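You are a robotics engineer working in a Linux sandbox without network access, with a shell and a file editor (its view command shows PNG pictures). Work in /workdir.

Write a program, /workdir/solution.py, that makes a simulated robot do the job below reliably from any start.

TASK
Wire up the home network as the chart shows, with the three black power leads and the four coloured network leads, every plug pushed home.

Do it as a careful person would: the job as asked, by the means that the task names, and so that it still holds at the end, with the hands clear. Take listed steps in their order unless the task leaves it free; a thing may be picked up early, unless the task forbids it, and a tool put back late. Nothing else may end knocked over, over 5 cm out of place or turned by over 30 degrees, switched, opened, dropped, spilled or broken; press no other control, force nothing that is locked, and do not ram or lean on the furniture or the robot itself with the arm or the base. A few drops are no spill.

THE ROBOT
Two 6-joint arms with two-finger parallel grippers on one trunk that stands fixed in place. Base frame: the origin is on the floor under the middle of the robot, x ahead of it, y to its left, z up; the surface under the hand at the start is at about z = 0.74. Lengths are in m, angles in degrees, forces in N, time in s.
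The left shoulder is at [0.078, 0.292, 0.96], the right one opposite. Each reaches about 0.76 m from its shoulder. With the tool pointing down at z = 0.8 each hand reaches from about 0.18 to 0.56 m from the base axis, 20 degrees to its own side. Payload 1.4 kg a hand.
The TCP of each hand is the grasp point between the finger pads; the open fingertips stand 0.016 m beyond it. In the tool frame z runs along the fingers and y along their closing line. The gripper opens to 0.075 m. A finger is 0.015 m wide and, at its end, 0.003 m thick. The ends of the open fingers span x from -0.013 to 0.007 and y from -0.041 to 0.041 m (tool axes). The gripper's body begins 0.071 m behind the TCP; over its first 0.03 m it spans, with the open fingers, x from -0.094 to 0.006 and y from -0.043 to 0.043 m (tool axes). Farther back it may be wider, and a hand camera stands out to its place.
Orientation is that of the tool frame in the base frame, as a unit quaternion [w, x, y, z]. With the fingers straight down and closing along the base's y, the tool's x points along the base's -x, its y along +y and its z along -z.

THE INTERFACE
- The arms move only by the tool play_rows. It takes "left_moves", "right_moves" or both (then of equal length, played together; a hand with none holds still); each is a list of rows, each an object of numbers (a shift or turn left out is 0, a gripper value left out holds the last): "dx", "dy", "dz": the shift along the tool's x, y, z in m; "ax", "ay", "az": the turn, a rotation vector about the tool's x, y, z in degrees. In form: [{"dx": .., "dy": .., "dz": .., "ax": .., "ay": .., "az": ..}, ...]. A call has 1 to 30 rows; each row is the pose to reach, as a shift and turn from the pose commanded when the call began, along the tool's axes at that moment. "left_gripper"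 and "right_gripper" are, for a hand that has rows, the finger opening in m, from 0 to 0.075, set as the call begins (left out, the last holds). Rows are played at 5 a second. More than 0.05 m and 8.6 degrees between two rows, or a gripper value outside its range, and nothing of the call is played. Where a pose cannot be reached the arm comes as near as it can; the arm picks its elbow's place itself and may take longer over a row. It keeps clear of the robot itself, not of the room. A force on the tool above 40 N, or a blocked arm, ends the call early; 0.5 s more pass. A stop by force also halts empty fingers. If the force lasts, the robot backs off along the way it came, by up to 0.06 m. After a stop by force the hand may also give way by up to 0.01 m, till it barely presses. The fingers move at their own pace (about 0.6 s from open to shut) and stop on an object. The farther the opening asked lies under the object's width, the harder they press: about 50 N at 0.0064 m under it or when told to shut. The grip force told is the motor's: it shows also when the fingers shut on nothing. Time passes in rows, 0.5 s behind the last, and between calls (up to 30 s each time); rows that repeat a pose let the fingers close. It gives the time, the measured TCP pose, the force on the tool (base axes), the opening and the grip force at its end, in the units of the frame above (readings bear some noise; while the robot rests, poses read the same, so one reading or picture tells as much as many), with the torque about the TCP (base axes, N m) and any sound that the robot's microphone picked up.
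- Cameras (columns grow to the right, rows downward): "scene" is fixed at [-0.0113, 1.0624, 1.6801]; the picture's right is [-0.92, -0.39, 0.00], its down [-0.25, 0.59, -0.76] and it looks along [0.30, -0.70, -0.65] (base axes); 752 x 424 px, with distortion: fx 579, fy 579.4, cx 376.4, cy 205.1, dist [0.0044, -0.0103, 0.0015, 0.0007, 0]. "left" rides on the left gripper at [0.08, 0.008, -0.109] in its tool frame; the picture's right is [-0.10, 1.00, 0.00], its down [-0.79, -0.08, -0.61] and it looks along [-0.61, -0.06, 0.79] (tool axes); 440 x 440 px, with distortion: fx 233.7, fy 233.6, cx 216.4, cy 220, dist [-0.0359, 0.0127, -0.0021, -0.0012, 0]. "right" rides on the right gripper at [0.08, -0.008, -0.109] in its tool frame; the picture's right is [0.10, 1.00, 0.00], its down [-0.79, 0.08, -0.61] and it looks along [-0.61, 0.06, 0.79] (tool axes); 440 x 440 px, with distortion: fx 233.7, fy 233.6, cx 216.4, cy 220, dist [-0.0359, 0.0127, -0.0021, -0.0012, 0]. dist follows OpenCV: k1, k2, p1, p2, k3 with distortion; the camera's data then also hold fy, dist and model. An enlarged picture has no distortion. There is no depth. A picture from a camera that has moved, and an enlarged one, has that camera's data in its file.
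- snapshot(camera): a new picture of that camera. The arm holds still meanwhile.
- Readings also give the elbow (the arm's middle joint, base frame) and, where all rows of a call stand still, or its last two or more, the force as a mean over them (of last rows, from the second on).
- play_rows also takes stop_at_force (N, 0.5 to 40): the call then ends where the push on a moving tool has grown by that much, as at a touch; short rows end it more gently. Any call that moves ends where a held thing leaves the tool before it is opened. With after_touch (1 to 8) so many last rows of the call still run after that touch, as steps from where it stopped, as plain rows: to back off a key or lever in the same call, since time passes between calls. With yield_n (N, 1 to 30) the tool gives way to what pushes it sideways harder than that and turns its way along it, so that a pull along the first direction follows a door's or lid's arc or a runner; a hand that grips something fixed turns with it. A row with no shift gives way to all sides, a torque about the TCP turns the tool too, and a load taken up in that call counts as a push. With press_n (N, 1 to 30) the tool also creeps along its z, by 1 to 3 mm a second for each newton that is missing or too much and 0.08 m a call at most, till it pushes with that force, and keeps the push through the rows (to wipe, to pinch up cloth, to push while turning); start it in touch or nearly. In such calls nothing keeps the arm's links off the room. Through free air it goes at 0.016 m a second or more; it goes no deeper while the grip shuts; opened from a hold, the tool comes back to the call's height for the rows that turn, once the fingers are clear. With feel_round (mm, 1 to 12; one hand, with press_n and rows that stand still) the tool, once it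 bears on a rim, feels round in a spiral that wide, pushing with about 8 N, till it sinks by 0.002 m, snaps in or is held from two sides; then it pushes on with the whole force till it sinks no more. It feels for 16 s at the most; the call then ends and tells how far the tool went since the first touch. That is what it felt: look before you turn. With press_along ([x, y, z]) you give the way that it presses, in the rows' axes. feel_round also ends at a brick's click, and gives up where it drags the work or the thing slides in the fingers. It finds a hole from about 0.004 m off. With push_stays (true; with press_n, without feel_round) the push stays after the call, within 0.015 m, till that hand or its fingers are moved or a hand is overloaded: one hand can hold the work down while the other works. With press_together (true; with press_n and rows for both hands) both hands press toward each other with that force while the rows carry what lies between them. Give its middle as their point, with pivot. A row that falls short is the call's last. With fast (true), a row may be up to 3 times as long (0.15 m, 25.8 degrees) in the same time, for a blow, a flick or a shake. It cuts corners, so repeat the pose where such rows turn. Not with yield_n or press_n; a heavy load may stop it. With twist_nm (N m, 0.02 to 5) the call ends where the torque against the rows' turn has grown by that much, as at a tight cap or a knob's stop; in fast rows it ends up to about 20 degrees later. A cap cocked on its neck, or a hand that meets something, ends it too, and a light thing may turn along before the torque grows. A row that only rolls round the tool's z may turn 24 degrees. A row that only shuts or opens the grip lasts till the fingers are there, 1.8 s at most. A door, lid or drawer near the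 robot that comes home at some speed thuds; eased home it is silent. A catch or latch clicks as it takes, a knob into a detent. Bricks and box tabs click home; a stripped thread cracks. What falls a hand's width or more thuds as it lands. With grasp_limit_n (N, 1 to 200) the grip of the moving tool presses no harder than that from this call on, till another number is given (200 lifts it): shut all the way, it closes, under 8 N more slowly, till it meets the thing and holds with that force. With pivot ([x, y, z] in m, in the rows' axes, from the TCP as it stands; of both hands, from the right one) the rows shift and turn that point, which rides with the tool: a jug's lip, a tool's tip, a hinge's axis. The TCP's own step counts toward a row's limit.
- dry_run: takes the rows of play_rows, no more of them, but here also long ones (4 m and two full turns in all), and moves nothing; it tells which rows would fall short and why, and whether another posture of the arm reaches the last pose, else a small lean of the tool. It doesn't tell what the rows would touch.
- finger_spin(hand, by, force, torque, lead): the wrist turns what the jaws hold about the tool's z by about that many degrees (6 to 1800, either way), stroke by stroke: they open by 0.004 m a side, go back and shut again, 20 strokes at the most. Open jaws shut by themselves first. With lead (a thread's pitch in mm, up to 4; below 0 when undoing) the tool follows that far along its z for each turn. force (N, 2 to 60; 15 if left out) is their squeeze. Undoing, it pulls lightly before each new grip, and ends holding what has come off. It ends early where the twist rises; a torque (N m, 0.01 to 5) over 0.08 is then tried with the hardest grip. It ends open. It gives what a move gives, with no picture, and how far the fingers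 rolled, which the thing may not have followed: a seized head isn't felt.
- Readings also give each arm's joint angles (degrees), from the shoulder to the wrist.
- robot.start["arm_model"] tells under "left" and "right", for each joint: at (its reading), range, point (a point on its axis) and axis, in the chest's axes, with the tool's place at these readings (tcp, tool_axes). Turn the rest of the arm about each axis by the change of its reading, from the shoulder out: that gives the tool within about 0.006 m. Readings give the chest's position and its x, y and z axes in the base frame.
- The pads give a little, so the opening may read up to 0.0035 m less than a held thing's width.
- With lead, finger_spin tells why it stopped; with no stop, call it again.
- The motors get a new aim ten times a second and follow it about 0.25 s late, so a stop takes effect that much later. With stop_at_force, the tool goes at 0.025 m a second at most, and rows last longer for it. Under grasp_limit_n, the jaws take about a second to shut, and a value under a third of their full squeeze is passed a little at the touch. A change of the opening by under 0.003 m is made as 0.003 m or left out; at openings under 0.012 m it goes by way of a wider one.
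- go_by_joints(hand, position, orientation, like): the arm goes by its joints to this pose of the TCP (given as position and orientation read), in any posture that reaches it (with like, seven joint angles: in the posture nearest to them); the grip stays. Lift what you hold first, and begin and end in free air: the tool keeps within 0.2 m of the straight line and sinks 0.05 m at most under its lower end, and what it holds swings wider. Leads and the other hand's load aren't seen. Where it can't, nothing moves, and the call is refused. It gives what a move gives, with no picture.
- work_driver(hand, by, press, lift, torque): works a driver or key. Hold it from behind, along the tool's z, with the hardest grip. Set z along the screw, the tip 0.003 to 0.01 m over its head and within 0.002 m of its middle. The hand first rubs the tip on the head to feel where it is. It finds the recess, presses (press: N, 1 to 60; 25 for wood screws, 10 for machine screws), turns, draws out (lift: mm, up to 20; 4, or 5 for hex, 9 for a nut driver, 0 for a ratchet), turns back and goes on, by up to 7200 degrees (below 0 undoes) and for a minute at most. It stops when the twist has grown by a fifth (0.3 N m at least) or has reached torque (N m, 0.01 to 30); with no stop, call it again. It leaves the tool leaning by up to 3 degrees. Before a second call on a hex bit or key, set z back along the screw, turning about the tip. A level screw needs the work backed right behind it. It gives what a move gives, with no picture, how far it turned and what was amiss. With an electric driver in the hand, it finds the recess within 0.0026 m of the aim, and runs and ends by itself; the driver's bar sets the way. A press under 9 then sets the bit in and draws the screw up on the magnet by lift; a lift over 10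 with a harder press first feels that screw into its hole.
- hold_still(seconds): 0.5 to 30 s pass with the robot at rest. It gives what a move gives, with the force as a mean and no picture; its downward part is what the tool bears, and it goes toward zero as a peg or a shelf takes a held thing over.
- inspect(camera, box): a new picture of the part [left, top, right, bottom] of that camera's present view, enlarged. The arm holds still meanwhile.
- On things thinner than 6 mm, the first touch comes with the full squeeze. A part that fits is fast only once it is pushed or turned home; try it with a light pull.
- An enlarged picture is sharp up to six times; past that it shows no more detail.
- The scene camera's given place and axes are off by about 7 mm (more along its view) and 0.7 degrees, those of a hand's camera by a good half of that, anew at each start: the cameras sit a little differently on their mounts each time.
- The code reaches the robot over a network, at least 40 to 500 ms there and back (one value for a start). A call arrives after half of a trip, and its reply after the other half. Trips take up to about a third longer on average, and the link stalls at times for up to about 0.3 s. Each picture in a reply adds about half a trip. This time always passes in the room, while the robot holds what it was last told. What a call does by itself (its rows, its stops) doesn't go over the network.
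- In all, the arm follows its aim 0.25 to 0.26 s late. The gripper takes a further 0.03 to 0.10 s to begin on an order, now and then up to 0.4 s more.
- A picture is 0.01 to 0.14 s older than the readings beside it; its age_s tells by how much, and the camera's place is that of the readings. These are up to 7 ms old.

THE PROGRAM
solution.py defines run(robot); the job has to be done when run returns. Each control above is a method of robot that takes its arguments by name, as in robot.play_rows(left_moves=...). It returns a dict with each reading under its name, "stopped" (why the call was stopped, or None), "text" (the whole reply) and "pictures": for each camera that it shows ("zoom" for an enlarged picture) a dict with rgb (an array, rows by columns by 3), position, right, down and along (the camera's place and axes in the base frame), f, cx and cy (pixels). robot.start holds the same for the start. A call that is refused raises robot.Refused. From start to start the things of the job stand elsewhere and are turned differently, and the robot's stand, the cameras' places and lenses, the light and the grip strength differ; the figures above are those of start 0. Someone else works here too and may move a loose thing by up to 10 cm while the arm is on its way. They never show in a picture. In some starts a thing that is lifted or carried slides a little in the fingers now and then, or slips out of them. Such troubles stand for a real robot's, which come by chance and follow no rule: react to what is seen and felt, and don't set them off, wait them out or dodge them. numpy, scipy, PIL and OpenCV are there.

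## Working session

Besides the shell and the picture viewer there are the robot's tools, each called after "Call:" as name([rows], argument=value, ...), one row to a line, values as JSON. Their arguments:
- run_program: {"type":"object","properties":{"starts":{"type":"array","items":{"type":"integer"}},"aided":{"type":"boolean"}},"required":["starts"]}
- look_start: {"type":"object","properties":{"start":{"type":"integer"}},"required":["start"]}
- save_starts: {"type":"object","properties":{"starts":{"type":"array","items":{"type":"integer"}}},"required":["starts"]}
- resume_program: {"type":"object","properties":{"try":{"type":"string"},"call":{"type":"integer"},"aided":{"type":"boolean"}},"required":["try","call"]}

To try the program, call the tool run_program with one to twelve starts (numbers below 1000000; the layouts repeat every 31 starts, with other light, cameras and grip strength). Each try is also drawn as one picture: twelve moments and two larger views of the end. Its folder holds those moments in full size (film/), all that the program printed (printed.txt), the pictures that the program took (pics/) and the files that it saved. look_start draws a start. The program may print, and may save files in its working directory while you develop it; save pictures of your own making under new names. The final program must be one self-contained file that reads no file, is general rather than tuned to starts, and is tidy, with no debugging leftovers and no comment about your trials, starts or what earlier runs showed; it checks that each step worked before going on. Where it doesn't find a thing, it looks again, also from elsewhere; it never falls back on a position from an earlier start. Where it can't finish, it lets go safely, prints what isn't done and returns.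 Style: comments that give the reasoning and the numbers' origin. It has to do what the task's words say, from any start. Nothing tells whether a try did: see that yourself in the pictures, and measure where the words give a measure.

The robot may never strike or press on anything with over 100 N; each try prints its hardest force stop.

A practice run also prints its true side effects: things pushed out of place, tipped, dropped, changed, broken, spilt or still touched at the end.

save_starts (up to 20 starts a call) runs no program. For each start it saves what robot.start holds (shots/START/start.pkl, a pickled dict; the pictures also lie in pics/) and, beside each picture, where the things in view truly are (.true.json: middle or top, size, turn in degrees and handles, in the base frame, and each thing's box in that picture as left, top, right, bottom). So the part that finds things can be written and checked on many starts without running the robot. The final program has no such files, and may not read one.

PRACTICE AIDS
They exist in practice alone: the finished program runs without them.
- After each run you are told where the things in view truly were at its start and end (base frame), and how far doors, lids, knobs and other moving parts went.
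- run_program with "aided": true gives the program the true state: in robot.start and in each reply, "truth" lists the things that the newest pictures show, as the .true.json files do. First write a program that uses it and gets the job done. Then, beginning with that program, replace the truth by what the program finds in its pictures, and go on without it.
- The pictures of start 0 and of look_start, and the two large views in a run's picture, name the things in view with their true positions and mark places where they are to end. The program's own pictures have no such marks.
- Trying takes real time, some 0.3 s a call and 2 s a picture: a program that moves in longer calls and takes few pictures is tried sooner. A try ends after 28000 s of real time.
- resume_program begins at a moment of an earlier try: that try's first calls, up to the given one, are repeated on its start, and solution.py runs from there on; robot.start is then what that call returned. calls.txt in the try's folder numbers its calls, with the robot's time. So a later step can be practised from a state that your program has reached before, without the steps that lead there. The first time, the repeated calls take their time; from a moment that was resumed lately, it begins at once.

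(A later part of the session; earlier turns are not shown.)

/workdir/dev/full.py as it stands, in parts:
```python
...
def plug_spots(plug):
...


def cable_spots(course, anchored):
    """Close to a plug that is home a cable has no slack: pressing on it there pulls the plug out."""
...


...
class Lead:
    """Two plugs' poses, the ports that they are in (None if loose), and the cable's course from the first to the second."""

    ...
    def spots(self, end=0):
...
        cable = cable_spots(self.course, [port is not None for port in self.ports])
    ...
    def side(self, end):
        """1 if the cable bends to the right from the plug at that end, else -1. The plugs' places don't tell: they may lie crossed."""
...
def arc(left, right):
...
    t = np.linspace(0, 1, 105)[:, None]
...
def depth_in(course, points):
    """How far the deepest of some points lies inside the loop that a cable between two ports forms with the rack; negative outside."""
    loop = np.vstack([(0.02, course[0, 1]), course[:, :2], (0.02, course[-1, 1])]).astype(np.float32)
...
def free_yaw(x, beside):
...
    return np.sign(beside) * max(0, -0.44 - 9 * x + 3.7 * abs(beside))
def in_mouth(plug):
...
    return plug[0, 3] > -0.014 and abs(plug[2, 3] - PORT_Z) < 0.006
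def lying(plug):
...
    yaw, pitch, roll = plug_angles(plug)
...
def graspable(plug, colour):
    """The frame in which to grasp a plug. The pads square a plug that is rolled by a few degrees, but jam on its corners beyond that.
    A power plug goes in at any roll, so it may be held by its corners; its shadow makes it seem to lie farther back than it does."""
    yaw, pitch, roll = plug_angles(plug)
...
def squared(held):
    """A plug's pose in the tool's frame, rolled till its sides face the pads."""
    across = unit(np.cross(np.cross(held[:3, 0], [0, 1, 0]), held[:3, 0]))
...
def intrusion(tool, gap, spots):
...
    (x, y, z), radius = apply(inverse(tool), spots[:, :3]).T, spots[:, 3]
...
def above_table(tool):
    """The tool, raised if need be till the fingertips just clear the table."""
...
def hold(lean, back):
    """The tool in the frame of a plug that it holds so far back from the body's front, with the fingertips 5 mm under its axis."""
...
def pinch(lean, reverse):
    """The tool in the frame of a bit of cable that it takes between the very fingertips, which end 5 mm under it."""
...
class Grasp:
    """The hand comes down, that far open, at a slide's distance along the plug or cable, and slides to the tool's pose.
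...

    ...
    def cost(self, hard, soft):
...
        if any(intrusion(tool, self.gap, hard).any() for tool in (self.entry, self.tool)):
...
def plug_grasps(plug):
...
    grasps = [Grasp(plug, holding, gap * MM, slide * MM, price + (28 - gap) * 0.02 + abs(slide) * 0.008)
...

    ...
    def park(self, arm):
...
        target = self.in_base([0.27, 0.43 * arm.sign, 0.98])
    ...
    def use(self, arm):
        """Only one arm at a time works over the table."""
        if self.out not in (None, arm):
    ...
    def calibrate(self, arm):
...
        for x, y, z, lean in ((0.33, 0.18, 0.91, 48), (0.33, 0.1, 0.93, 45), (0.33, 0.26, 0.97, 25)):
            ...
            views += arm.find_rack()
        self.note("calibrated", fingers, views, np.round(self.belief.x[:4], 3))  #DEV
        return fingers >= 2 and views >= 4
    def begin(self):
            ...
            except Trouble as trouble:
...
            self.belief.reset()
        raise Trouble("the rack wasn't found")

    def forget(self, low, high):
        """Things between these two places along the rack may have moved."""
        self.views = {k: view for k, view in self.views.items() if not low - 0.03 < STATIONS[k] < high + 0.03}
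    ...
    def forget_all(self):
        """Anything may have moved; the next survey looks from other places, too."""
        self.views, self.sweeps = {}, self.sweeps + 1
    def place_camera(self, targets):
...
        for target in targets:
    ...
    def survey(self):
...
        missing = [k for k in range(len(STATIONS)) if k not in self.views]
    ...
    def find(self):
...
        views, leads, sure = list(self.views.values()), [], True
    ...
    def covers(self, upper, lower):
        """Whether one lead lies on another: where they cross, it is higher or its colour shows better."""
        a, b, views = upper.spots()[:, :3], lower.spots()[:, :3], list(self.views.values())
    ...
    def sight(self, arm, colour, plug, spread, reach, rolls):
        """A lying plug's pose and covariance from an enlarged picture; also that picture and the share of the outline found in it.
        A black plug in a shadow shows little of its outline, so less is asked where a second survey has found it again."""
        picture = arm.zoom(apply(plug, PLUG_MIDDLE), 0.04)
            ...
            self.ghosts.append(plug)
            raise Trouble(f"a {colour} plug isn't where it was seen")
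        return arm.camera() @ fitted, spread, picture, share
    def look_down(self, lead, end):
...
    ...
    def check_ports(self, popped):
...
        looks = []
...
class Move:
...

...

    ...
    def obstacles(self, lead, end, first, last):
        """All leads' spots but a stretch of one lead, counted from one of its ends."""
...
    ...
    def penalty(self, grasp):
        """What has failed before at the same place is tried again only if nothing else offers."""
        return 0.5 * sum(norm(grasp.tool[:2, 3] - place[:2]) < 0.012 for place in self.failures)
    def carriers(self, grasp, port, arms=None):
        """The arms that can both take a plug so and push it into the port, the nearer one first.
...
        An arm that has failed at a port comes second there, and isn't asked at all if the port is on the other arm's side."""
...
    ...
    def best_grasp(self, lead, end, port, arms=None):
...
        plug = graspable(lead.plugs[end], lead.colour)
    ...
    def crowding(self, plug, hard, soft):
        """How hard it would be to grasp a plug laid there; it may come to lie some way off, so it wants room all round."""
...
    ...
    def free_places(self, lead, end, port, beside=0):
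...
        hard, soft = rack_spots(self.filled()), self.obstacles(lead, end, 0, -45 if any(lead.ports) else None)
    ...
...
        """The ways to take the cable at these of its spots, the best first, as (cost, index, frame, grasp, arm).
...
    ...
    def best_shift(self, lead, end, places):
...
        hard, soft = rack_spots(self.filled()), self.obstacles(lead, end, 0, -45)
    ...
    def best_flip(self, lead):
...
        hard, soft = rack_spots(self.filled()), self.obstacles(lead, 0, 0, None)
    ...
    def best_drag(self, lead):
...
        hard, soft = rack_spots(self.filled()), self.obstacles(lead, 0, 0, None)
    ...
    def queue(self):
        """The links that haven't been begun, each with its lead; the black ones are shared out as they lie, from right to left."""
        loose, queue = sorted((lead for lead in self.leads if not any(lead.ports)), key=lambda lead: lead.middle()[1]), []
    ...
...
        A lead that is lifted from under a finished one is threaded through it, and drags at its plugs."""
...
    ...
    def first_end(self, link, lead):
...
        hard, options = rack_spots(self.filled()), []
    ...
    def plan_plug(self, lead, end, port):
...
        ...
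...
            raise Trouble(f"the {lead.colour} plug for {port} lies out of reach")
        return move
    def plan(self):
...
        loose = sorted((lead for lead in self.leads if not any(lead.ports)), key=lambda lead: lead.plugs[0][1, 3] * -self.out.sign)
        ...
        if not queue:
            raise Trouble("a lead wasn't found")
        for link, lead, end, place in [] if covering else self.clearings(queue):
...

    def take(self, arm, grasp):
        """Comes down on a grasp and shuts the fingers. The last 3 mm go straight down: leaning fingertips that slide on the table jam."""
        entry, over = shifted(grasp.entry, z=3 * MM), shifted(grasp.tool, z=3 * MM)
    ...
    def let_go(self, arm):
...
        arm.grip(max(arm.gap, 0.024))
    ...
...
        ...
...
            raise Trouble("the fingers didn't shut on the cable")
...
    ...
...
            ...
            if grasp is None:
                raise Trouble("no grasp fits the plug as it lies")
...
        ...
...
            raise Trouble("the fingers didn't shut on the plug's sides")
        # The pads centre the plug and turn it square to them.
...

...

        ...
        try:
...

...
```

```bash
cd /workdir/src; cat > 3.py <<'EOF'
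# ---------------------------------------------------------------------------------------------------------------------------------
# Leads as obstacles, and grasps. A spot of an obstacle is a row: point, radius, direction, and how bad it is to meet it.

def plug_spots(plug):
    """15 spots, 3 mm apart, from the boot to the nose."""
    x, radius = MM * np.arange(-33, 10, 3), MM * np.array([3, 4, 4, 5, 7, 7, 7, 7, 7, 7, 7, 6, 5, 5, 4])
    return np.c_[apply(plug, np.outer(x, [1, 0, 0])), radius, np.tile(plug[:3, 0], (len(x), 1)), np.ones(len(x))]


def cable_spots(course, anchored):
    """Close to a plug that is home a cable has no slack: pressing on it there pulls the plug out."""
    along = np.linspace(0, CABLE_LENGTH, len(course))
    harm = 1 + anchored[0] * (0.06 / (along + 0.015)) ** 2 + anchored[1] * (0.06 / (along[::-1] + 0.015)) ** 2
    return np.c_[course, np.full(len(course), 2.3 * MM), unit(np.gradient(course, axis=0)), harm]


def rack_spots(filled):
    """Points and radii of what must not be touched: the board, the devices, the chart behind them, and the plugs that are home."""
    section = [(6, 8), (6, 17), (6, 26), (0, 35), (0, 45), (0, 55), (0, 63), (1, 70), (15, 70), (35, 70), (60, 70)]
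    section += [(115, z) for z in range(80, 300, 20)]
    spots = [(x * MM, y, z * MM, 2 * MM) for x, z in section for y in np.arange(-BOARD_Y, BOARD_Y, 0.008)]
    return np.vstack([spots] + [plug_spots(port_pose(name))[:12, :4] for name in filled])


def near(spots, point, radius):
    return spots[norm(spots[:, :2] - point[:2]) < radius]


class Lead:
    """Two plugs' poses, the ports that they are in (None if loose), and the cable's course from the first to the second."""

    def __init__(self, colour, plugs, ports, course):
        self.colour, self.plugs, self.ports, self.course = colour, list(plugs), list(ports), course

    def spots(self, end=0):
        """135 spots from the nose of the plug at that end to the other's: the cable begins at 15 and has its middle at 67."""
        cable = cable_spots(self.course, [port is not None for port in self.ports])
        return np.vstack([plug_spots(self.plugs[0])[::-1], cable, plug_spots(self.plugs[1])])[::-1 if end else 1]

    def side(self, end):
        """1 if the cable bends to the right from the plug at that end, else -1. The plugs' places don't tell: they may lie crossed."""
        links = np.diff(self.course, axis=0)
        yaw = np.unwrap(np.arctan2(links[:, 1], links[:, 0]))
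        return 1 if (yaw[-1] > yaw[0]) == (end == 0) else -1

    def middle(self):
        return (self.plugs[0][:3, 3] + self.plugs[1][:3, 3]) / 2

    def span(self):
        y = self.spots()[:, 1]
        return y.min(), y.max()


def arc(left, right):
    """The course that a cable is expected to take between two ports: a parabola of its length that sags by 0.3 of its depth."""
    t = np.linspace(0, 1, 105)[:, None]
    a, b = (apply(port_pose(name), BOOT_END) for name in (left, right))
    depth = 0.45 * np.sqrt(CABLE_LENGTH ** 2 - norm(a - b) ** 2)
    return a + (3 * t ** 2 - 2 * t ** 3) * (b - a) - 4 * t * (1 - t) * depth * np.array([1, 0, 0.3])


def depth_in(course, points):
    """How far the deepest of some points lies inside the loop that a cable between two ports forms with the rack; negative outside."""
    loop = np.vstack([(0.02, course[0, 1]), course[:, :2], (0.02, course[-1, 1])]).astype(np.float32)
    return max(cv2.pointPolygonTest(loop, (float(x), float(y)), True) for x, y, _ in np.atleast_2d(points))


def free_yaw(x, beside):
    """The yaw that the springy cable gives a plug that lies at x and so far beside its seated partner (a linear fit, good to 0.15)."""
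    return np.sign(beside) * max(0, -0.44 - 9 * x + 3.7 * abs(beside))


def in_mouth(plug):
    """Whether a plug that isn't home still hangs in a port: its nose is 13 mm long at the most."""
    return plug[0, 3] > -0.014 and abs(plug[2, 3] - PORT_Z) < 0.006


def lying(plug):
    """A plug as it was seen from above, with its covariance. One that is low and level lies on the table, higher if on an edge."""
    yaw, pitch, roll = plug_angles(plug)
    if plug[2, 3] < 9 * MM and abs(pitch) < 0.15:
        plug = plug_pose(np.r_[apply(plug, PLUG_MIDDLE)[:2], (6.5 + 3 * abs(np.sin(2 * roll))) * MM], yaw, 0, roll)
    return plug, doubt(5, 4, 6, 3, 3, 1.2 + 0.1 * abs(plug[2, 3] / MM - 6) + 3 * abs(pitch))


def graspable(plug, colour):
    """The frame in which to grasp a plug. The pads square a plug that is rolled by a few degrees, but jam on its corners beyond that.
    A power plug goes in at any roll, so it may be held by its corners; its shadow makes it seem to lie farther back than it does."""
    yaw, pitch, roll = plug_angles(plug)
    if colour == "black":
        return plug_pose(apply(plug, PLUG_MIDDLE + [2 * MM, 0, 0]), yaw, pitch)
    return plug_pose(apply(plug, PLUG_MIDDLE), yaw, pitch, np.sign(roll) * np.clip(abs(roll) - 0.1, 0, 0.7))


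def squared(held):
    """A plug's pose in the tool's frame, rolled till its sides face the pads."""
    across = unit(np.cross(np.cross(held[:3, 0], [0, 1, 0]), held[:3, 0]))
    return pose(np.c_[held[:3, 0], across, np.cross(held[:3, 0], across)], held[:3, 3])


def intrusion(tool, gap, spots):
    """How far, sideways, each spot lies inside the hand, the room between the fingers included."""
    (x, y, z), radius = apply(inverse(tool), spots[:, :3]).T, spots[:, 3]
    front, back, out = (np.interp(-z, -HAND_Z, values) for values in (HAND_FRONT, HAND_BACK, HAND_OUT))
    within = np.minimum(np.minimum(x - front, back - x), HAND_Z[0] - z) + np.minimum(radius, 3 * MM)
    return ramp(within, -MM, MM) * np.maximum(gap / 2 + PAD + out + radius - np.abs(y), 0)


def above_table(tool):
    """The tool, raised if need be till the fingertips just clear the table."""
    tips = apply(tool, [(x, y, FINGER_Z[0]) for x in (FINGER_FRONT[0], FINGER_BACK[0]) for y in (-0.01, 0.01)])
    return shifted(tool, z=max(0, 0.3 * MM - tips[:, 2].min()) * (tips[:, 0].max() > TABLE_EDGE - 0.012))


def hold(lean, back):
    """The tool in the frame of a plug that it holds so far back from the body's front, with the fingertips 5 mm under its axis."""
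    tips = FINGER_Z[0] * np.cos(np.radians(lean)) + FINGER_BACK[0] * abs(np.sin(np.radians(lean)))
    return tool_pose([-back, 0, tips - 5 * MM], 0, lean)


# At a lean of 35 degrees the fingers' slanted front edge stands upright, 6 mm short of the device when the plug is home,
# and the camera still clears the table.
HOLD = hold(35, 0.022)


def pinch(lean, reverse):
    """The tool in the frame of a bit of cable that it takes between the very fingertips, which end 5 mm under it."""
    return pose(turn([0, 0, np.pi * reverse])) @ shifted(hold(lean, 0), -FINGER_Z[0] * np.sin(np.radians(lean)))


class Grasp:
    """The hand comes down, that far open, at a slide's distance along the plug or cable, and slides to the tool's pose.
    All prices and costs are on one scale, on which a cable straight across both fingers costs about 2."""

    def __init__(self, frame, holding, gap, slide=0.0, price=0.0):
        self.holding, self.gap, self.slide, self.price = holding, gap, slide, price
        self.tool = above_table(frame @ holding)
        self.entry = shifted(self.tool, *(slide * unit(frame[:2, 0])))

    def cost(self, hard, soft):
        """Hard spots must not be met. A cable under the fingers as they come down is trapped; one met while sliding is pushed away
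        unless it lies lengthwise; the wide parts higher up only brush a cable aside."""
        if any(intrusion(tool, self.gap, hard).any() for tool in (self.entry, self.tool)):
            return np.inf
        down, there = intrusion(self.entry, self.gap, soft), intrusion(self.tool, self.gap, soft)
        lengthwise = 0.08 + (1 - (soft[:, 4:7] @ self.tool[:3, 1]) ** 2) ** 3
        weight = soft[:, 7] * (0.15 + 0.85 * ramp(apply(inverse(self.tool), soft[:, :3])[:, 2], -0.05, -0.015))
        return self.price + ((down + np.maximum(there - down, 0) * lengthwise) * weight).sum() / 0.05


def plug_grasps(plug):
    """The grasps with which a plug can be pushed home; best is the plain one, 7 mm wider than the plug to each side.
    A loose plug may also be taken askew, for the sake of reach: the pads turn it as they shut."""
    grasps = [Grasp(plug, holding, gap * MM, slide * MM, price + (28 - gap) * 0.02 + abs(slide) * 0.008)
              for holding, price in ((HOLD, 0), (hold(27, 0.024), 0.25)) for gap in (28, 22) for slide in (0, -12, 12, -22, 22)]
    for skew in () if in_mouth(plug) else (-0.22, 0.22, -0.42, 0.42):
        askew = nudge(plug, np.r_[0, 0, skew, 0, 0, 0], apply(plug, PLUG_MIDDLE))
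        grasps.append(Grasp(askew, HOLD, 0.032, price=0.1 + 1.4 * abs(skew)))
    return grasps


# ---------------------------------------------------------------------------------------------------------------------------------
# Looking

STATIONS = np.linspace(-0.44, 0.44, 12)  # where the views of the table are taken; each spot shows in four or five of them


class Scene:
    """What is known of the rack and the leads, and the moves that find it out."""

    def __init__(self, robot):
        self.belief = Belief()
        self.arms = [Arm(robot, side, self.belief) for side in SIDES]
        self.out = None  # the arm that is over the table
        self.views, self.sweeps, self.leads = {}, 0, []
        self.ghosts = []  # plugs that were traced, but weren't there at a closer look

    def filled(self):
        return [port for lead in self.leads for port in lead.ports if port]

    def in_base(self, position, lean=0.0):
        return inverse(self.belief.rack()) @ tool_pose(position, 0, lean)

    def park(self, arm):
        """Takes a hand up and to its own side, clear of the table and of the other arm's work."""
        target = self.in_base([0.27, 0.43 * arm.sign, 0.98])
        try:
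            arm.travel(target)
        except Trouble:
            self.note("SWING")  #DEV
            arm.swing(target)

    def use(self, arm):
        """Only one arm at a time works over the table."""
        if self.out not in (None, arm):
            self.park(self.out)
        self.out = arm
        return arm

    def calibrate(self, arm):
        """Learns where the rack stands and how this arm and its camera err: from afar, from its own fingers over the bare table,
        then along the rack in postures that differ enough to tell the joints' offsets apart. Tells whether that worked."""
        for x, y, z, lean in ((0.33, 0.18, 0.91, 48), (0.33, 0.1, 0.93, 45), (0.33, 0.26, 0.97, 25)):
            self.use(arm).go(self.in_base([x, y * arm.sign, z], lean), grip=0.075)
            if arm.find_rack(rough=25):
                break
        else:
            return False
        arm.go(tool_pose([-0.17, 0.33 * arm.sign, 0.11]))
        fingers = views = 0
        for gap in (0.075, 0.045, 0.02):
            arm.grip(gap)
            fingers += arm.see_fingers()
        stops = ((-0.13, 0.11, 0, 40), (-0.09, 0.08, -20, 35), (-0.10, 0.10, 20, 20), (-0.07, 0.07, 0, 35), (-0.10, 0.07, 0, 35))
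        for y, (x, z, yaw, lean) in zip(np.linspace(0.25 * arm.sign, -self.belief.x[1], 5), stops):
            arm.go(tool_pose([x, y, z + 0.03 * (views == 0)], yaw * arm.sign, lean))
            views += arm.find_rack()
        self.note("calibrated", fingers, views, np.round(self.belief.x[:4], 3))  #DEV
        return fingers >= 2 and views >= 4

    def begin(self):
        for _ in range(3):
            try:
                for arm in self.arms:
                    self.park(arm)
                self.out = None
                if all(self.calibrate(arm) for arm in self.arms):
                    return
            except Trouble as trouble:
                print("Beginning anew:", trouble)
            self.belief.reset()
        raise Trouble("the rack wasn't found")

    def forget(self, low, high):
        """Things between these two places along the rack may have moved."""
        self.views = {k: view for k, view in self.views.items() if not low - 0.03 < STATIONS[k] < high + 0.03}
        for view in self.views.values():
            view.forget(low, high)

    def forget_all(self):
        """Anything may have moved; the next survey looks from other places, too."""
        self.views, self.sweeps = {}, self.sweeps + 1

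    def place_camera(self, targets):
        """Takes a hand to the first of these poses that one reaches on its own side of the table, and sights the rack from there."""
        for target in targets:
            for arm in sorted(self.arms, key=lambda arm: arm is not self.out):
                if arm.sign * (target[1, 3] + self.belief.x[1]) > -0.07 and arm.reaches(target):
                    self.use(arm).travel(target, grip=0.075)
                    arm.see_rack([arm.snapshot()], self.filled())
                    return arm
        return None

    def survey(self):
        """Takes the missing views of the table, from two places in turn, so that cables in all directions are seen in stereo."""
        missing = [k for k in range(len(STATIONS)) if k not in self.views]
        while missing:
            k = min(missing, key=lambda k: abs(STATIONS[k] - self.out.tool()[1, 3]) + 0.3 * (missing[0] < k < missing[-1]))
            missing.remove(k)
            places = [(-0.22, 0.21, 5), (-0.22, 0.2, 10)] * ((k + self.sweeps) % 2) + [(-0.12, 0.17, 22)]
            arm = self.place_camera([tool_pose([x, STATIONS[k], z], 0, lean) for x, z, lean in places])
            if arm:
                self.views[k] = View(arm.wide, arm.camera())

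    def misses(self, plug):
        return sum(same_body(plug, ghost) for ghost in self.ghosts)

    def find(self):
        """Traces all leads anew in the views; the plugs that are home are known. Tells whether all were found beyond doubt:
        a lead in plain view scores about 1.5."""
        views, leads, sure = list(self.views.values()), [], True
        seated = [port_pose(name) for name in self.filled()]
        for colour in COLOURS:
            known = [lead for lead in self.leads if lead.colour == colour]
            finished, unfinished = ([lead for lead in known if all(lead.ports) == done] for done in (True, False))
            for lead in finished:
                course = join(views, colour, *(follow(views, colour, plug) for plug in lead.plugs))[1]
                leads.append(Lead(colour, lead.plugs, lead.ports, lead.course if course is None else course))
            count = sum(link[0] == colour for link in LINKS) - len(finished)
            if count:
                ports = [port for lead in unfinished for port in lead.ports if port]
                plugs = [(1.0, port_pose(port)) for port in ports]
                plugs += [(0.8, plug) for lead in unfinished for plug, port in zip(lead.plugs, lead.ports)
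                          if not port and in_mouth(plug)]
                plugs += [(score - 0.3 * max(self.misses(plug) - 1, 0), plug)
                          for score, plug in find_plugs(views, colour, 12 if colour == "black" else 6)
                          if not any(same_body(plug, other) for other in seated)]
                found, margin = find_leads(views, colour, count, plugs, len(ports))
                if not found or ports and margin < 0.3 or min(f[0] for f in found) < 1.0: self.note("find", colour, [round(f[0], 2) for f in found], round(margin, 2))  #DEV
                ports += [None] * len(plugs)
                traced = [Lead(colour, (plugs[a][1], plugs[b][1]), (ports[a], ports[b]), course) for _, a, b, course in found]
                leads += traced or unfinished
                sure &= margin > 0.1 and min(lead[0] for lead in found) > 0.6
        self.leads = leads
        self.show("survey")  #DEV
        return sure

    def covers(self, upper, lower):
        """Whether one lead lies on another: where they cross, it is higher or its colour shows better."""
        a, b, views = upper.spots()[:, :3], lower.spots()[:, :3], list(self.views.values())
        i, j = np.nonzero(norm(a[:, None, :2] - b[:, :2]) < 2.5 * MM)
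        if len(i) == 0:
            return False
        return (evidence(views, upper.colour, a[i]) - evidence(views, lower.colour, b[j]) + (a[i, 2] - b[j, 2]) / 0.02).mean() > 0

    def sight(self, arm, colour, plug, spread, reach, rolls):
        """A lying plug's pose and covariance from an enlarged picture; also that picture and the share of the outline found in it.
        A black plug in a shadow shows little of its outline, so less is asked where a second survey has found it again."""
        picture = arm.zoom(apply(plug, PLUG_MIDDLE), 0.04)
        self.show("lying", picture, inverse(arm.camera()) @ plug, colour, spread, reach, arm.camera())  #DEV
        fitted, spread, share = fit_lying_plug(picture, arm.rack_in_camera() @ plug, colour, spread, reach, rolls)
        self.show("plug", arm, picture, colour, fitted, share)  #DEV
        if share < (0.15 if self.misses(plug) else 0.35):
            self.ghosts.append(plug)
            raise Trouble(f"a {colour} plug isn't where it was seen")
        return arm.camera() @ fitted, spread, picture, share

    def look_down(self, lead, end):
        """Learns how a loose plug is turned, from steeply above. Tells whether it can go in as it lies: a network plug is keyed
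        and must show its latch."""
        plug, spread = lying(unrolled(lead.plugs[end]))
        x, y, _ = apply(plug, PLUG_MIDDLE)
        places = ((0.02, 10), (0, 10), (0.02, 20), (-0.02, 15), (0.04, 30), (0.01, 0))
        arm = self.place_camera([tool_pose([x + ahead, y, 0.1], 0, lean) for ahead, lean in places])
        if arm is None:
            return True
        keyed = lead.colour != "black"
        rolls = [0, -23, 23, 45] + [-45, 90] * keyed
        plug, _, picture, share = self.sight(arm, lead.colour, plug, spread + doubt(0, 7, 0, 1, 1, 0), 9 * MM, rolls)
        level = arm.rack_in_camera() @ unrolled(plug)
        roll = find_latch(picture, level, lead.colour) if keyed else None
        if roll is not None:
            fitted, _, share = fit_plug(picture, rolled(level, roll), lead.colour, spread, 2 * MM)
            lead.plugs[end] = arm.camera() @ fitted
            self.note("  latch", round(np.degrees(roll)), round(np.degrees(plug_angles(lead.plugs[end])[2])), round(share, 2))  #DEV
        elif share > 0.6:
            lead.plugs[end] = unrolled(plug)
        return not keyed or roll is not None and share > 0.6

    def check_ports(self, popped):
        """Looks whether the plugs are still home. One counts as loose if its port's outline shows better than its own, or if it
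        plainly stands 3 mm out; if one was heard to pop out, the farthest out counts as loose in any case."""
        looks = []
        for name in sorted(self.filled(), key=lambda name: PORTS[name] * -self.out.sign):
            lead, port = next(lead for lead in self.leads if name in lead.ports), port_pose(name)
            arm = self.place_camera([tool_pose([-0.05, PORTS[name], 0.14], 0, lean) for lean in (25, 35)])
            if arm is None:
                continue
            picture, T = arm.zoom(apply(port, PLUG_MIDDLE), 0.04), arm.rack_in_camera()
            fits = [fit_plug(picture, T @ rolled(port, roll), lead.colour, doubt(3, 1, 1, 4, 0.7, 0.5), 6 * MM)
                    for roll in ((0, np.pi / 4) if lead.colour == "black" else (0,))]
            fitted, _, share = max(fits, key=lambda fit: fit[2])
            empty = align([picture], port_edges(name), T, firmness(0.001, 1.8 * MM), apply(T, port[:3, 3]), [5, 3])[2]
            plug = shifted(port, -0.05) if empty > share + 0.2 else arm.camera() @ fitted
            self.show("plug", arm, picture, lead.colour, fitted, share)  #DEV
            self.note("port", name, np.round((inverse(T @ port) @ fitted)[:3, 3] / MM, 1), round(share, 2), "empty", round(empty, 2))  #DEV
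            looks.append((plug[0, 3], share, lead, lead.ports.index(name), plug))
        for rank, (x, share, lead, end, plug) in enumerate(sorted(looks, key=lambda look: look[0])):
            if x < -0.03 or x < -3 * MM and share > 0.6 or popped and rank == 0:
                self.note("LOOSE", lead.ports[end])  #DEV
                lead.plugs[end], lead.ports[end] = plug, None
                self.forget_all()


# ---------------------------------------------------------------------------------------------------------------------------------
# Choosing what to do next

class Move:
    """One thing to do with a lead: an arm takes a grasp, and then either carries the cable along a path (which lays a plug at
    place) or puts the plug at that end into a port. Without an arm it can't be done."""

    def __init__(self, lead, cost=np.inf, arm=None, grasp=None, path=None, place=None, end=None, port=None):
        self.lead, self.cost, self.arm, self.grasp = lead, cost, arm, grasp
        self.path, self.place, self.end, self.port = path, place, end, port


class Planner(Scene):
    """Weighs the moves that offer, and remembers what has been tried so that it doesn't go round in circles."""

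    def __init__(self, robot):
        super().__init__(robot)
        self.upright = {"black"}  # colours that need no turning over
        self.failures = []  # where a grasp ended in trouble
        self.laid = []  # where plugs were laid since one last went home
        self.cleared = Counter()  # how often each link's lead was moved out of the way
        self.refusals = Counter()  # how often an arm has failed at a port
        self.setbacks = 0  # steps since the last progress

    def obstacles(self, lead, end, first, last):
        """All leads' spots but a stretch of one lead, counted from one of its ends."""
        others = [other.spots() for other in self.leads if other is not lead]
        return np.vstack([np.delete(lead.spots(end), slice(max(first, 0), last), 0)] + others)

    def penalty(self, grasp):
        """What has failed before at the same place is tried again only if nothing else offers."""
        return 0.5 * sum(norm(grasp.tool[:2, 3] - place[:2]) < 0.012 for place in self.failures)

    def carriers(self, grasp, port, arms=None):
        """The arms that can both take a plug so and push it into the port, the nearer one first.
        The plug may come to sit otherwise in the fingers, so the port has to be reached with 0.02 to spare.
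        An arm that has failed at a port comes second there, and isn't asked at all if the port is on the other arm's side."""
        port_y, plug_y = PORTS[port] + self.belief.x[1], grasp.tool[1, 3] + self.belief.x[1]
        arms = arms or sorted((arm for arm in self.arms if arm.sign * port_y > 0 or not self.refusals[arm.side, port]),
                              key=lambda arm: 0.2 * self.refusals[arm.side, port] - arm.sign * (port_y + plug_y))
        poses = grasp.tool, shifted(grasp.entry, z=0.09), shifted(port_pose(port), 0.02) @ grasp.holding
        return (arm for arm in arms if arm.reaches(*poses))

    def best_grasp(self, lead, end, port, arms=None):
        """The least obstructed grasp of a plug by an arm that can also take it to the port."""
        plug = graspable(lead.plugs[end], lead.colour)
        hard, soft = near(rack_spots(self.filled()), plug[:3, 3], 0.2), near(self.obstacles(lead, end, 0, 37), plug[:3, 3], 0.12)
        for cost, grasp in sorted(((grasp.cost(hard, soft), grasp) for grasp in plug_grasps(plug)), key=lambda option: option[0]):
            arm = next(self.carriers(grasp, port, arms), None) if cost < np.inf else None
            if arm:
                return Move(lead, cost + self.penalty(grasp), arm, grasp, end=end, port=port)
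        return Move(lead)

    def crowding(self, plug, hard, soft):
        """How hard it would be to grasp a plug laid there; it may come to lie some way off, so it wants room all round."""
        grasp, around = Grasp(plug, HOLD, 0.028), near(soft, plug[:3, 3], 0.1)
        room = norm(plug_spots(plug)[:, None, :2] - around[:, :2]).min(0) - around[:, 3]
        return grasp.cost(near(hard, plug[:3, 3], 0.15), around) + 0.06 * ramp(room, 0.024, 0.008).sum() + self.penalty(grasp)

    def free_places(self, lead, end, port, beside=0):
        """Where a plug could be laid, to be taken to the port from there: the best first, as (cost, plug). Good places have room,
        face the rack, lie near, and haven't been tried. beside (1 or -1) asks for places close to that side of the other plug."""
        hard, soft = rack_spots(self.filled()), self.obstacles(lead, end, 0, -45 if any(lead.ports) else None)
        anchor, middle, places = apply(lead.plugs[1 - end], BOOT_END), apply(lead.plugs[end], PLUG_MIDDLE), []
        along = np.clip(middle[1], -0.35, 0.35) + np.arange(-0.16, 0.17, 0.02)
        for x, y in product(np.arange(-0.17, -0.04, 0.02), anchor[1] + beside * np.arange(0.03, 0.12, 0.02) if beside else along):
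            for yaw in [0.8 * free_yaw(x + 0.012, y - anchor[1])] if any(lead.ports) else (-0.45, 0, 0.45):
                plug = plug_pose(np.array([x, y, 6 * MM]), yaw)
                if norm(apply(plug, BOOT_END) - anchor) < 0.25:
                    cost = self.crowding(plug, hard, soft) + 20 * max(0, 0.04 - abs(y - anchor[1])) + 0.2 * yaw ** 2
                    cost += 1.5 * abs(y - PORTS[port]) + 1.5 * norm(plug[:2, 3] - middle[:2])
                    cost += 0.4 * sum(norm(plug[:2, 3] - place[:2, 3]) < 0.03 for place in self.laid)
                    places.append((cost, plug, yaw))
        # Once the fingers let go, the cable may turn the plug on by half as much again.
        usable = ((cost, plug) for cost, plug, yaw in sorted(places, key=lambda place: place[0])
                  if cost < np.inf and any(self.carriers(Grasp(plug @ pose(turn([0, 0, 0.5 * yaw])), HOLD, 0.028), port)))
        return list(islice(usable, 40))

    def pinches(self, lead, end, indices, ideal):
        """The ways to take the cable at these of its spots, the best first, as (cost, index, frame, grasp, arm).
        Good ones lie near the ideal spot, where the cable is level, and not past the table's edge, where its height is in doubt."""
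        hard, spots, found = rack_spots(self.filled()), lead.spots(end), []
        for index in indices:
            along = unit(spots[index - 3, :3] - spots[index + 3, :3])
            frame = pose(turn([0, 0, np.arctan2(along[1], along[0])]), spots[index, :3] - [0, 0, 3 * MM])
            around = near(self.obstacles(lead, end, index - 18, index + 18), frame[:3, 3], 0.12)
            for lean, reverse in product((0, 14), (False, True)):
                price = 0.012 * abs(index - ideal) + 0.01 * lean + 2 * along[2] ** 2 + 0.5 * (frame[0, 3] < TABLE_EDGE)
                grasp = Grasp(frame, pinch(lean, reverse), 0.018, price=price)
                found.append((grasp.cost(near(hard, frame[:3, 3], 0.2), around) + self.penalty(grasp), index, frame, grasp))
        for cost, index, frame, grasp in sorted(found, key=lambda option: option[0]):
            for arm in self.arms:
                if cost < np.inf and arm.reaches(shifted(grasp.tool, z=0.09), grasp.tool):
                    yield cost, index, frame, grasp, arm

    def best_shift(self, lead, end, places):
        """The best way to take a plug by its cable to one of these places (cost, plug)."""
        hard, soft = rack_spots(self.filled()), self.obstacles(lead, end, 0, -45)
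        anchor, best = apply(lead.plugs[1 - end], BOOT_END), Move(lead)
        roofs = [other.course for other in self.leads if all(other.ports) and self.covers(other, lead)]
        for pinch_cost, index, frame, grasp, arm in self.pinches(lead, end, range(18, 66, 3), 18):
            for place_cost, plug in places:
                # Lifted, the stretch before the pinch straightens; the stretch behind it must still reach round to the other plug.
                spot = plug @ pose(position=[0.009 - 0.003 * index, 0, 0])
                source, goal = frame[:3, 3], spot[:3, 3]
                if pinch_cost + place_cost >= best.cost or goal[0] < TABLE_EDGE + 0.03:
                    continue
                if any(lead.ports) and norm(goal - anchor) + 0.06 > CABLE_LENGTH - 0.003 * (index - 15):
                    continue
                # A finished lead that hangs over this one can't be crossed: it would be drawn taut round the fingers.
                if any(depth_in(roof, goal) * np.sign(depth_in(roof, source)) < -0.005 for roof in roofs):
                    continue
                down = Grasp(spot, grasp.holding, 0.014)
                cost = pinch_cost + place_cost + 0.3 * down.cost(near(hard, goal, 0.2), near(soft, goal, 0.12))
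                # The plug is lifted no higher than it must be, which spares its partner from being rolled.
                on_way = near(soft, (source + goal) / 2, norm(source - goal) / 2 + 0.02)
                height = np.clip(on_way[:, 2].max(initial=source[2]) + 0.02, 0.025, 0.07)
                back = shifted(grasp.tool, *(-0.015 * frame[:2, 0]), 0.012)
                path = [back, shifted(back, z=max(0, height - source[2] - 0.012))] + [shifted(down.tool, z=z) for z in (height, 0.02, 0)]
                if cost < best.cost and arm.reaches(*path):
                    best = Move(lead, cost, arm, grasp, path, plug)
        return best

    def best_flip(self, lead):
        """The best way to turn a loose lead over. Hung from its middle, a lead takes its own flat U, 0.175 long with the plugs 0.054
        apart; turned round and drawn back onto the table, it lies the other way up."""
        hard, soft = rack_spots(self.filled()), self.obstacles(lead, 0, 0, None)
        middle, places, best = lead.middle(), [], Move(lead)
        for x, y, yaw in product((-0.065, -0.08, -0.11), np.clip(middle[1] + np.arange(-0.2, 0.21, 0.02), -0.38, 0.38), (-0.4, 0, 0.4)):
            place = pose(turn([0, 0, yaw]), [x, y, 6 * MM])
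            crowding = sum(min(2, self.crowding(place @ pose(position=[0, side, 0]), hard, soft)) for side in (-0.027, 0.027))
            overhang = max(0, TABLE_EDGE + 0.187 - x)
            places.append((0.5 * crowding + 1.5 * abs(y - middle[1]) + 0.5 * abs(yaw) + 15 * overhang, place))
        for pinch_cost, _, frame, grasp, arm in self.pinches(lead, 0, range(58, 77, 3), 67):
            towards = unit((middle - frame[:3, 3]) * [1, 1, 0])
            rise = [shifted(grasp.tool, z=0.02), shifted(grasp.tool, *(0.025 * towards[:2]), 0.1 - frame[2, 3])]
            for place_cost, place in sorted(places, key=lambda place: place[0])[:30]:
                if pinch_cost + place_cost >= best.cost:
                    break
                apex = place @ pose(turn([0, 0, -np.pi / 2 * np.sign(np.cross(towards, frame[:3, 0])[2])]), [-0.175, 0, 0])
                down = above_table(apex @ grasp.holding)
                lay = [shifted(down, *(ahead * place[:2, 0]), z) for ahead, z in ((0.07, 0.12), (0.02, 0.05), (0, 0.005))]
                first, last = rise[1][:2, 3] + 0.04 * towards[:2], down[:2, 3] + 0.14 * place[:2, 0]
                angle = plug_angles(inverse(frame) @ apex)[0]
                # At 0.21 the lead hangs free. So high up, the wrist reaches only with the tool leaning ahead.
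                for whole, lean in product((angle, angle - 2 * np.pi * np.sign(angle)), (0.15, 0.35, 0.55)):
                    hang = [pose(turn([0, -lean, 0]) @ turn([0, 0, share * whole]) @ grasp.tool[:3, :3],
                                 np.r_[first + share * (last - first), 0.21]) for share in (0, 0.33, 0.67, 1)]
                    if arm.reaches(*rise, *hang, *lay):
                        best = Move(lead, pinch_cost + place_cost, arm, grasp, rise + hang + lay)
                        break
        return best

    def best_drag(self, lead):
        """The best way to draw a whole loose lead up to 0.06 before the rack, where its middle can be reached."""
        hard, soft = rack_spots(self.filled()), self.obstacles(lead, 0, 0, None)
        ahead = -0.06 - max(plug[0, 3] for plug in lead.plugs)
        shifts = sorted((sum(min(2, self.crowding(shifted(plug, ahead, y), hard, soft)) for plug in lead.plugs) + 5 * abs(y), y)
                        for y in np.arange(-0.12, 0.13, 0.03) if np.hypot(ahead, y) > 0.05)
        for pinch_cost, _, _, grasp, arm in self.pinches(lead, 0, range(19, 117, 6), 67):
            for cost, y in shifts:
                path = [shifted(grasp.tool, z=0.008), shifted(grasp.tool, ahead, y, 0.008), shifted(grasp.tool, ahead, y, 0.003)]
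                if arm.reaches(*path):
                    return Move(lead, pinch_cost + cost, arm, grasp, path)
        return Move(lead)

    def queue(self):
        """The links that haven't been begun, each with its lead; the black ones are shared out as they lie, from right to left."""
        loose, queue = sorted((lead for lead in self.leads if not any(lead.ports)), key=lambda lead: lead.middle()[1]), []
        for link in LINKS:
            lead = next((lead for lead in loose if lead.colour == link[0]), None)
            if lead and not set(link) & set(self.filled()):
                loose.remove(lead)
                queue.append((link, lead))
        return queue

    @staticmethod
    def clearings(queue):
        """The shifts (link, lead, end, place) that take loose plugs from where the leads before them will hang, the outermost first.
        A lead that is lifted from under a finished one is threaded through it, and drags at its plugs."""
        shifts, room = [], -np.inf
        for k, (link, lead) in enumerate(queue):
            earlier = [other[1:] for other, _ in queue[:k]]
            sign = 1 if all(PORTS[link[1]] > PORTS[ports[0]] for ports in earlier) else -1
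            inner, outer = (0, 1) if sign * (lead.plugs[0] - lead.plugs[1])[1] @ np.r_[PLUG_MIDDLE, 1] <= 0 else (1, 0)
            spine = np.vstack([plug_spots(plug)[::7, :3] for plug in lead.plugs])
            # Places count outwards here. The fingers want 0.038 beside a plug, and a lead's plugs rest 0.054 apart.
            roofs = [ports for ports in earlier if depth_in(arc(*ports), spine) > -0.018]
            least, room = max([room] + [0.038 + sign * PORTS[port] for ports in roofs for port in ports]), -np.inf
            for end, y, slack in ((inner, least, 0.012), (outer, least + 0.054, 0.018)):
                middle, yaw = apply(lead.plugs[end], PLUG_MIDDLE), plug_angles(lead.plugs[end])[0]
                if sign * middle[1] > y - slack:
                    break
                place = np.array([np.clip(middle[0], -0.13, -0.075), sign * y, 6 * MM])
                shifts.insert(0, (link, lead, end, plug_pose(place, np.clip(yaw + 0.2 * sign, -0.3, 0.3))))
                if end == outer and sign > 0:
                    room = y + 0.038
        return shifts

    def first_end(self, link, lead):
        """The plug to begin with and its port; each plug takes the port on its own side, so that the cable isn't twisted.
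        The second plug stays and swings round if the first goes 0.045 to 0.074 from it, or somewhat farther; if the first comes
        closer, it is pushed up against the rack or looped. It should then have room, and not lie under a finished lead."""
        hard, options = rack_spots(self.filled()), []
        for end in (0, 1):
            side, other = lead.side(end), apply(lead.plugs[1 - end], PLUG_MIDDLE)
            port = link[1] if side > 0 else link[2]
            away = side * (PORTS[port] - other[1])
            swing = (max(away - 0.074, 0) / 0.16) ** 2 + (max(0.045 - away, 0) / 0.03) ** 2
            beside = -side * np.clip(away, 0.06, 0.2)
            second = plug_pose(np.array([other[0], PORTS[port] + beside, 6 * MM]), free_yaw(other[0], beside))
            room = min(2, self.crowding(second, hard, self.obstacles(lead, end, 0, None)))
            room += sum(depth_in(done.course, second[:3, 3]) > 0 for done in self.leads if all(done.ports))
            options.append((min(swing, 4) + min(self.best_grasp(lead, end, port).cost, 2.5) + 0.5 * room, end, port))
        return min(options)[1:]

    def plan_plug(self, lead, end, port):
        """Grasps a plug for its port if it lies well, else lays it better first; with each such shift a worse grasp will do."""
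        move, beside, patience = self.best_grasp(lead, end, port), 0, 0.4 * len(self.laid)
        if move.cost < 2 + patience and not in_mouth(lead.plugs[end]):
            upright = self.look_down(lead, end)
            move = self.best_grasp(lead, end, port)
            if not upright:
                # The cable's twist rolls a plug upright only on one side of its partner; the two sides are tried in turn.
                move.cost += 2
                beside = any(lead.ports) * np.sign(PORTS[port] - lead.plugs[1 - end][1, 3]) * (-1) ** len(self.laid)
        self.note("PLAN", lead.colour, port, move.arm and move.arm.side, round(move.cost, 2), lead.plugs[end], "other", lead.plugs[1 - end])  #DEV
        if move.cost > 0.6 + patience and not in_mouth(lead.plugs[end]):
            shift = self.best_shift(lead, end, self.free_places(lead, end, port, beside))
            self.note("shift", round(shift.cost, 2), *([shift.arm.side, np.round(shift.grasp.tool[:3, 3] / MM), round(shift.grasp.price, 2), np.round(shift.path[-1][:3, 3] / MM)] if shift.arm else []))  #DEV
            if shift.cost < move.cost + 0.5:
                self.laid.append(shift.place)
                return shift
        if move.arm is None:
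            raise Trouble(f"the {lead.colour} plug for {port} lies out of reach")
        return move

    def plan(self):
        """The next move. A lead that is half in comes first, unless it keeps failing. Then leads that lie upside down are turned,
        while there is room; then the loose ones are moved from where arcs will hang; then the next link is begun."""
        loose = sorted((lead for lead in self.leads if not any(lead.ports)), key=lambda lead: lead.plugs[0][1, 3] * -self.out.sign)
        for lead in self.leads:
            if lead.ports.count(None) == 1 and not (loose and self.setbacks > 8):
                end = lead.ports.index(None)
                link = next(link for link in LINKS if lead.ports[1 - end] in link)
                return self.plan_plug(lead, end, next(port for port in link[1:] if port not in lead.ports))
        inverted = [lead for lead in loose if lead.colour not in self.upright and not any(self.look_down(lead, end) for end in (0, 1))]
        ready, covering = [lead for lead in loose if lead not in inverted], []
        self.upright.update(lead.colour for lead in ready)
        for lead in inverted:
            # A lead that lies on top would be thrown over, so it is plugged in first.
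            on_top = [other for other in ready if self.covers(other, lead)]
            covering += on_top
            self.note("FLIP", lead.colour, [other.colour for other in on_top])  #DEV
            for way in () if on_top else (self.best_flip, self.best_drag):
                move = way(lead)
                if move.arm:
                    self.note("FLIP", way.__name__, round(move.cost, 2), move.arm.side, np.round(move.grasp.tool[:3, 3] / MM), np.round(move.path[-1][:3, 3] / MM))  #DEV
                    return move
        queue = self.queue()
        if not queue:
            raise Trouble("a lead wasn't found")
        for link, lead, end, place in [] if covering else self.clearings(queue):
            move = self.best_shift(lead, end, [(0, place)])
            self.note("CLEAR", link[0], link[1], round(move.cost, 2), lead.plugs[end], place, *([move.arm.side, round(move.grasp.price, 2)] if move.arm else []))  #DEV
            if move.cost < 2 and self.cleared[link] < 4:
                self.cleared[link] += 1
                self.setbacks = 0
                return move
        link, lead = min(queue, key=lambda item: item[1] not in (covering or ready))
        return self.plan_plug(lead, *self.first_end(link, lead))


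# ---------------------------------------------------------------------------------------------------------------------------------
# Doing it

STEPS, SETBACKS = 80, 12  # the job takes 14 steps and some for laying leads aside; it is given up after so many, or so many in vain
# A push in stages, as the plug's aim beyond home (mm) and the force. The aim runs ahead because the readings do under load.
# A network plug snaps home at about 16 N, a power plug at about 20 N.
PUSH = [(1, 12), (3, 16), (5, 20), (6, 24), (7, 28), (8, 32)]


class Job(Planner):
    """Carries the moves out, and checks each."""

    def take(self, arm, grasp):
        """Comes down on a grasp and shuts the fingers. The last 3 mm go straight down: leaning fingertips that slide on the table jam."""
        entry, over = shifted(grasp.entry, z=3 * MM), shifted(grasp.tool, z=3 * MM)
        arm.go(shifted(entry, z=0.027), grip=grasp.gap)
        arm.go(shifted(entry, z=0.011), gently=True)
        arm.settle(shifted(entry, z=0.011), (3, 1.5, 3), 3)
        arm.go(entry, over, step=0.008, gently=True)
        arm.settle(over, (1.5, 1.2, 3), 3)
        arm.settle(grasp.tool, (3, 2.5, 0.7), 5)
        arm.shut()
        self.note("shut", arm.gap, np.round(arm.miss(grasp.tool)[3:] / MM, 1), arm.force)  #DEV

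    def let_go(self, arm):
        """Opens the fingers a little and takes them up; near the rack also back, to clear the plug's neighbours."""
        arm.grip(max(arm.gap, 0.024))
        here = arm.tool()
        back = 0.03 * (here[0, 3] > -0.06)
        arm.go(shifted(here, -back / 6, 0, 0.03), shifted(here, -back, 0, max(0.06, TRAVEL_Z - here[2, 3])))

    def carry_cable(self, move):
        arm, grasp = self.use(move.arm), move.grasp
        arm.travel(shifted(grasp.tool, z=0.05), grip=grasp.gap)
        arm.see_rack([arm.snapshot()], self.filled())
        self.take(arm, grasp)
        if not 0.5 * MM < arm.gap < 5.5 * MM:  # the cables are 3.7 and 4.6 mm thick
            raise Trouble("the fingers didn't shut on the cable")
        arm.set_down(move.path)
        self.note("laid", arm.gap)  #DEV

    def pick(self, move):
        """Sights a plug twice on the way down, since it may have been moved, takes it and lifts it clear of the rack.
        Notes its pose in the tool's frame as the arm's held, and gives the covariance of that."""
        arm, grasp, lead, end = self.use(move.arm), move.grasp, move.lead, move.end
        black, (plug, spread) = lead.colour == "black", lying(lead.plugs[end])
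        arm.travel(shifted(grasp.tool, z=0.09), grip=0.04)
        for height in (0.09, 0.035):
            if height < 0.09:
                arm.go(shifted(grasp.tool, z=height), grip=grasp.gap)
            arm.see_rack([arm.snapshot()], self.filled())
            spread = spread + doubt(2, 0.5, 0.5, 0.6, 0.6, 0.4)
            plug, spread, _, _ = self.sight(arm, lead.colour, plug, spread, height / 12, [0, -23, 23, 45] if black else [0])
            lead.plugs[end] = plug
            grasp = self.best_grasp(lead, end, move.port, [arm]).grasp
            if grasp is None:
                raise Trouble("no grasp fits the plug as it lies")
        self.note("grasp", 0, grasp.gap, grasp.slide, grasp.price)  #DEV
        self.take(arm, grasp)
        if arm.gap < 6 * MM:
            self.ghosts.append(plug)
        # The bodies are 12 and 14 mm wide, and the pads sink in by 1.2 mm. A power plug on an edge may be held across its corners.
        by_corners = black and abs(np.sin(2 * plug_angles(plug)[2])) > 0.4 and 12 * MM < arm.gap < 15.8 * MM
        if not by_corners and abs(arm.gap - (10.8 if black else 12.8) * MM) > 1.2 * MM:
            raise Trouble("the fingers didn't shut on the plug's sides")
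        # The pads centre the plug and turn it square to them.
        held = inverse(arm.tool()) @ plug
        axis = unit(held[:3, 0] * [1, 0, 1])
        held = squared(pose(np.c_[axis, axis, axis], apply(held, PLUG_MIDDLE) * [1, 0, 1] - PLUG_MIDDLE[0] * axis))
        arm.held = rolled(held, np.pi / 4 * by_corners)
        if in_mouth(plug):
            arm.go(shifted(arm.tool(), -0.025), step=0.005)
            arm.sounds.clear()
        lead.plugs[end] = shifted(plug, -0.025)
        # Up to 0.08, and towards 0.06 before the rack: away from the devices, or a little away from the robot's trunk.
        x, _, z = (arm.tool() @ held)[:3, 3]
        ahead = min(-0.06 - x, 0.01)
        arm.go(shifted(arm.tool(), max(ahead, -0.01), 0, 0.03), shifted(arm.tool(), ahead, 0, 0.08 - z))
        return doubt(1 + 9 * by_corners, 4, 1, 2.5, 0.5, 1)

    def measure(self, arm, colour, spread, y):
        """Finds anew how the plug sits in the fingers, and gives the new covariance.
        Nose down it stands out against the table; the rack is as dark as a black plug."""
        for x, z, pitch in ((-0.13, 0.075, -0.55), (-0.1, 0.08, -0.5), (-0.16, 0.09, -0.35), (-0.06, 0.055, 0)):
            target = plug_pose(np.array([x, y, z]), 0, pitch) @ inverse(squared(arm.held))
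            if arm.reaches(target):
                arm.go(target)
                picture = arm.zoom(apply(arm.tool() @ arm.held, PLUG_MIDDLE), 0.04)
                self.show("held", picture, inverse(arm.mount()) @ arm.held, colour, spread, arm.mount())  #DEV
                fitted, narrowed, share = fit_held_plug(picture, inverse(arm.mount()) @ arm.held, colour, spread)
                self.show("plug", arm, picture, colour, fitted, share)  #DEV
                if share > 0.65:
                    arm.held = arm.mount() @ fitted
                    return narrowed
        raise Trouble(f"the {colour} plug doesn't sit in the fingers as it should")

    @staticmethod
    def port_pictures(arm, colour, port):
        """A wide and an enlarged picture of the rack round a port, without the held plug, whose outline would pass for the port's."""
        pictures = [arm.snapshot(), arm.zoom(port[:3, 3], 0.075)]
        for picture in pictures:
            picture.hide([apply(inverse(arm.mount()) @ arm.held, part) for part in plug_parts(colour)], 1.5 * MM)
        return pictures

    def tip_miss(self, arm, colour, port):
        """How far the plug's tip stands to the left of and above the port's middle. This goes by pictures of the rack alone:
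        under load the arm bends in ways that its readings don't show."""
        pictures, T = self.port_pictures(arm, colour, port), arm.rack_in_camera()
        edges, about = rack_edges(self.filled()) + device_ends(arm.camera()[:3, 3]), apply(T, port[:3, 3])
        guesses = [fit_rack(pictures[0], edges, T)[0], T, T @ pose(position=[0.004, 0, 0])]
        fits = [align(pictures, edges, T, firmness(0.02, 0.003), about, (4, 3, 2.5, 2, 1.5), guess) for guess in guesses]
        fitted, _, share, _ = max(fits, key=lambda fit: fit[1])
        self.note("  seen share", round(share, 2))  #DEV
        tool = inverse(arm.mount() @ fitted) if share > 0.5 else arm.tool()
        return (apply(tool @ arm.held, [nose_length(colour), 0, 0]) - port[:3, 3])[1:]

    def push(self, arm, colour, aim, port, again=False):
        """Pushes the plug in with a growing force, and tells whether it was heard to snap home; else it is drawn out again.
        If it stood on the port's rim, also gives its tip's miss. again means that the plug is nearly in already."""
        held, nose = squared(arm.held), nose_length(colour) / MM

        def at(x):
            return shifted(aim, x * MM) @ inverse(held)

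        arm.sounds = [sound for sound in arm.sounds if "snap" not in sound]
        command, miss = arm.reading_for(arm.tool()), None
        trail = []  #DEV
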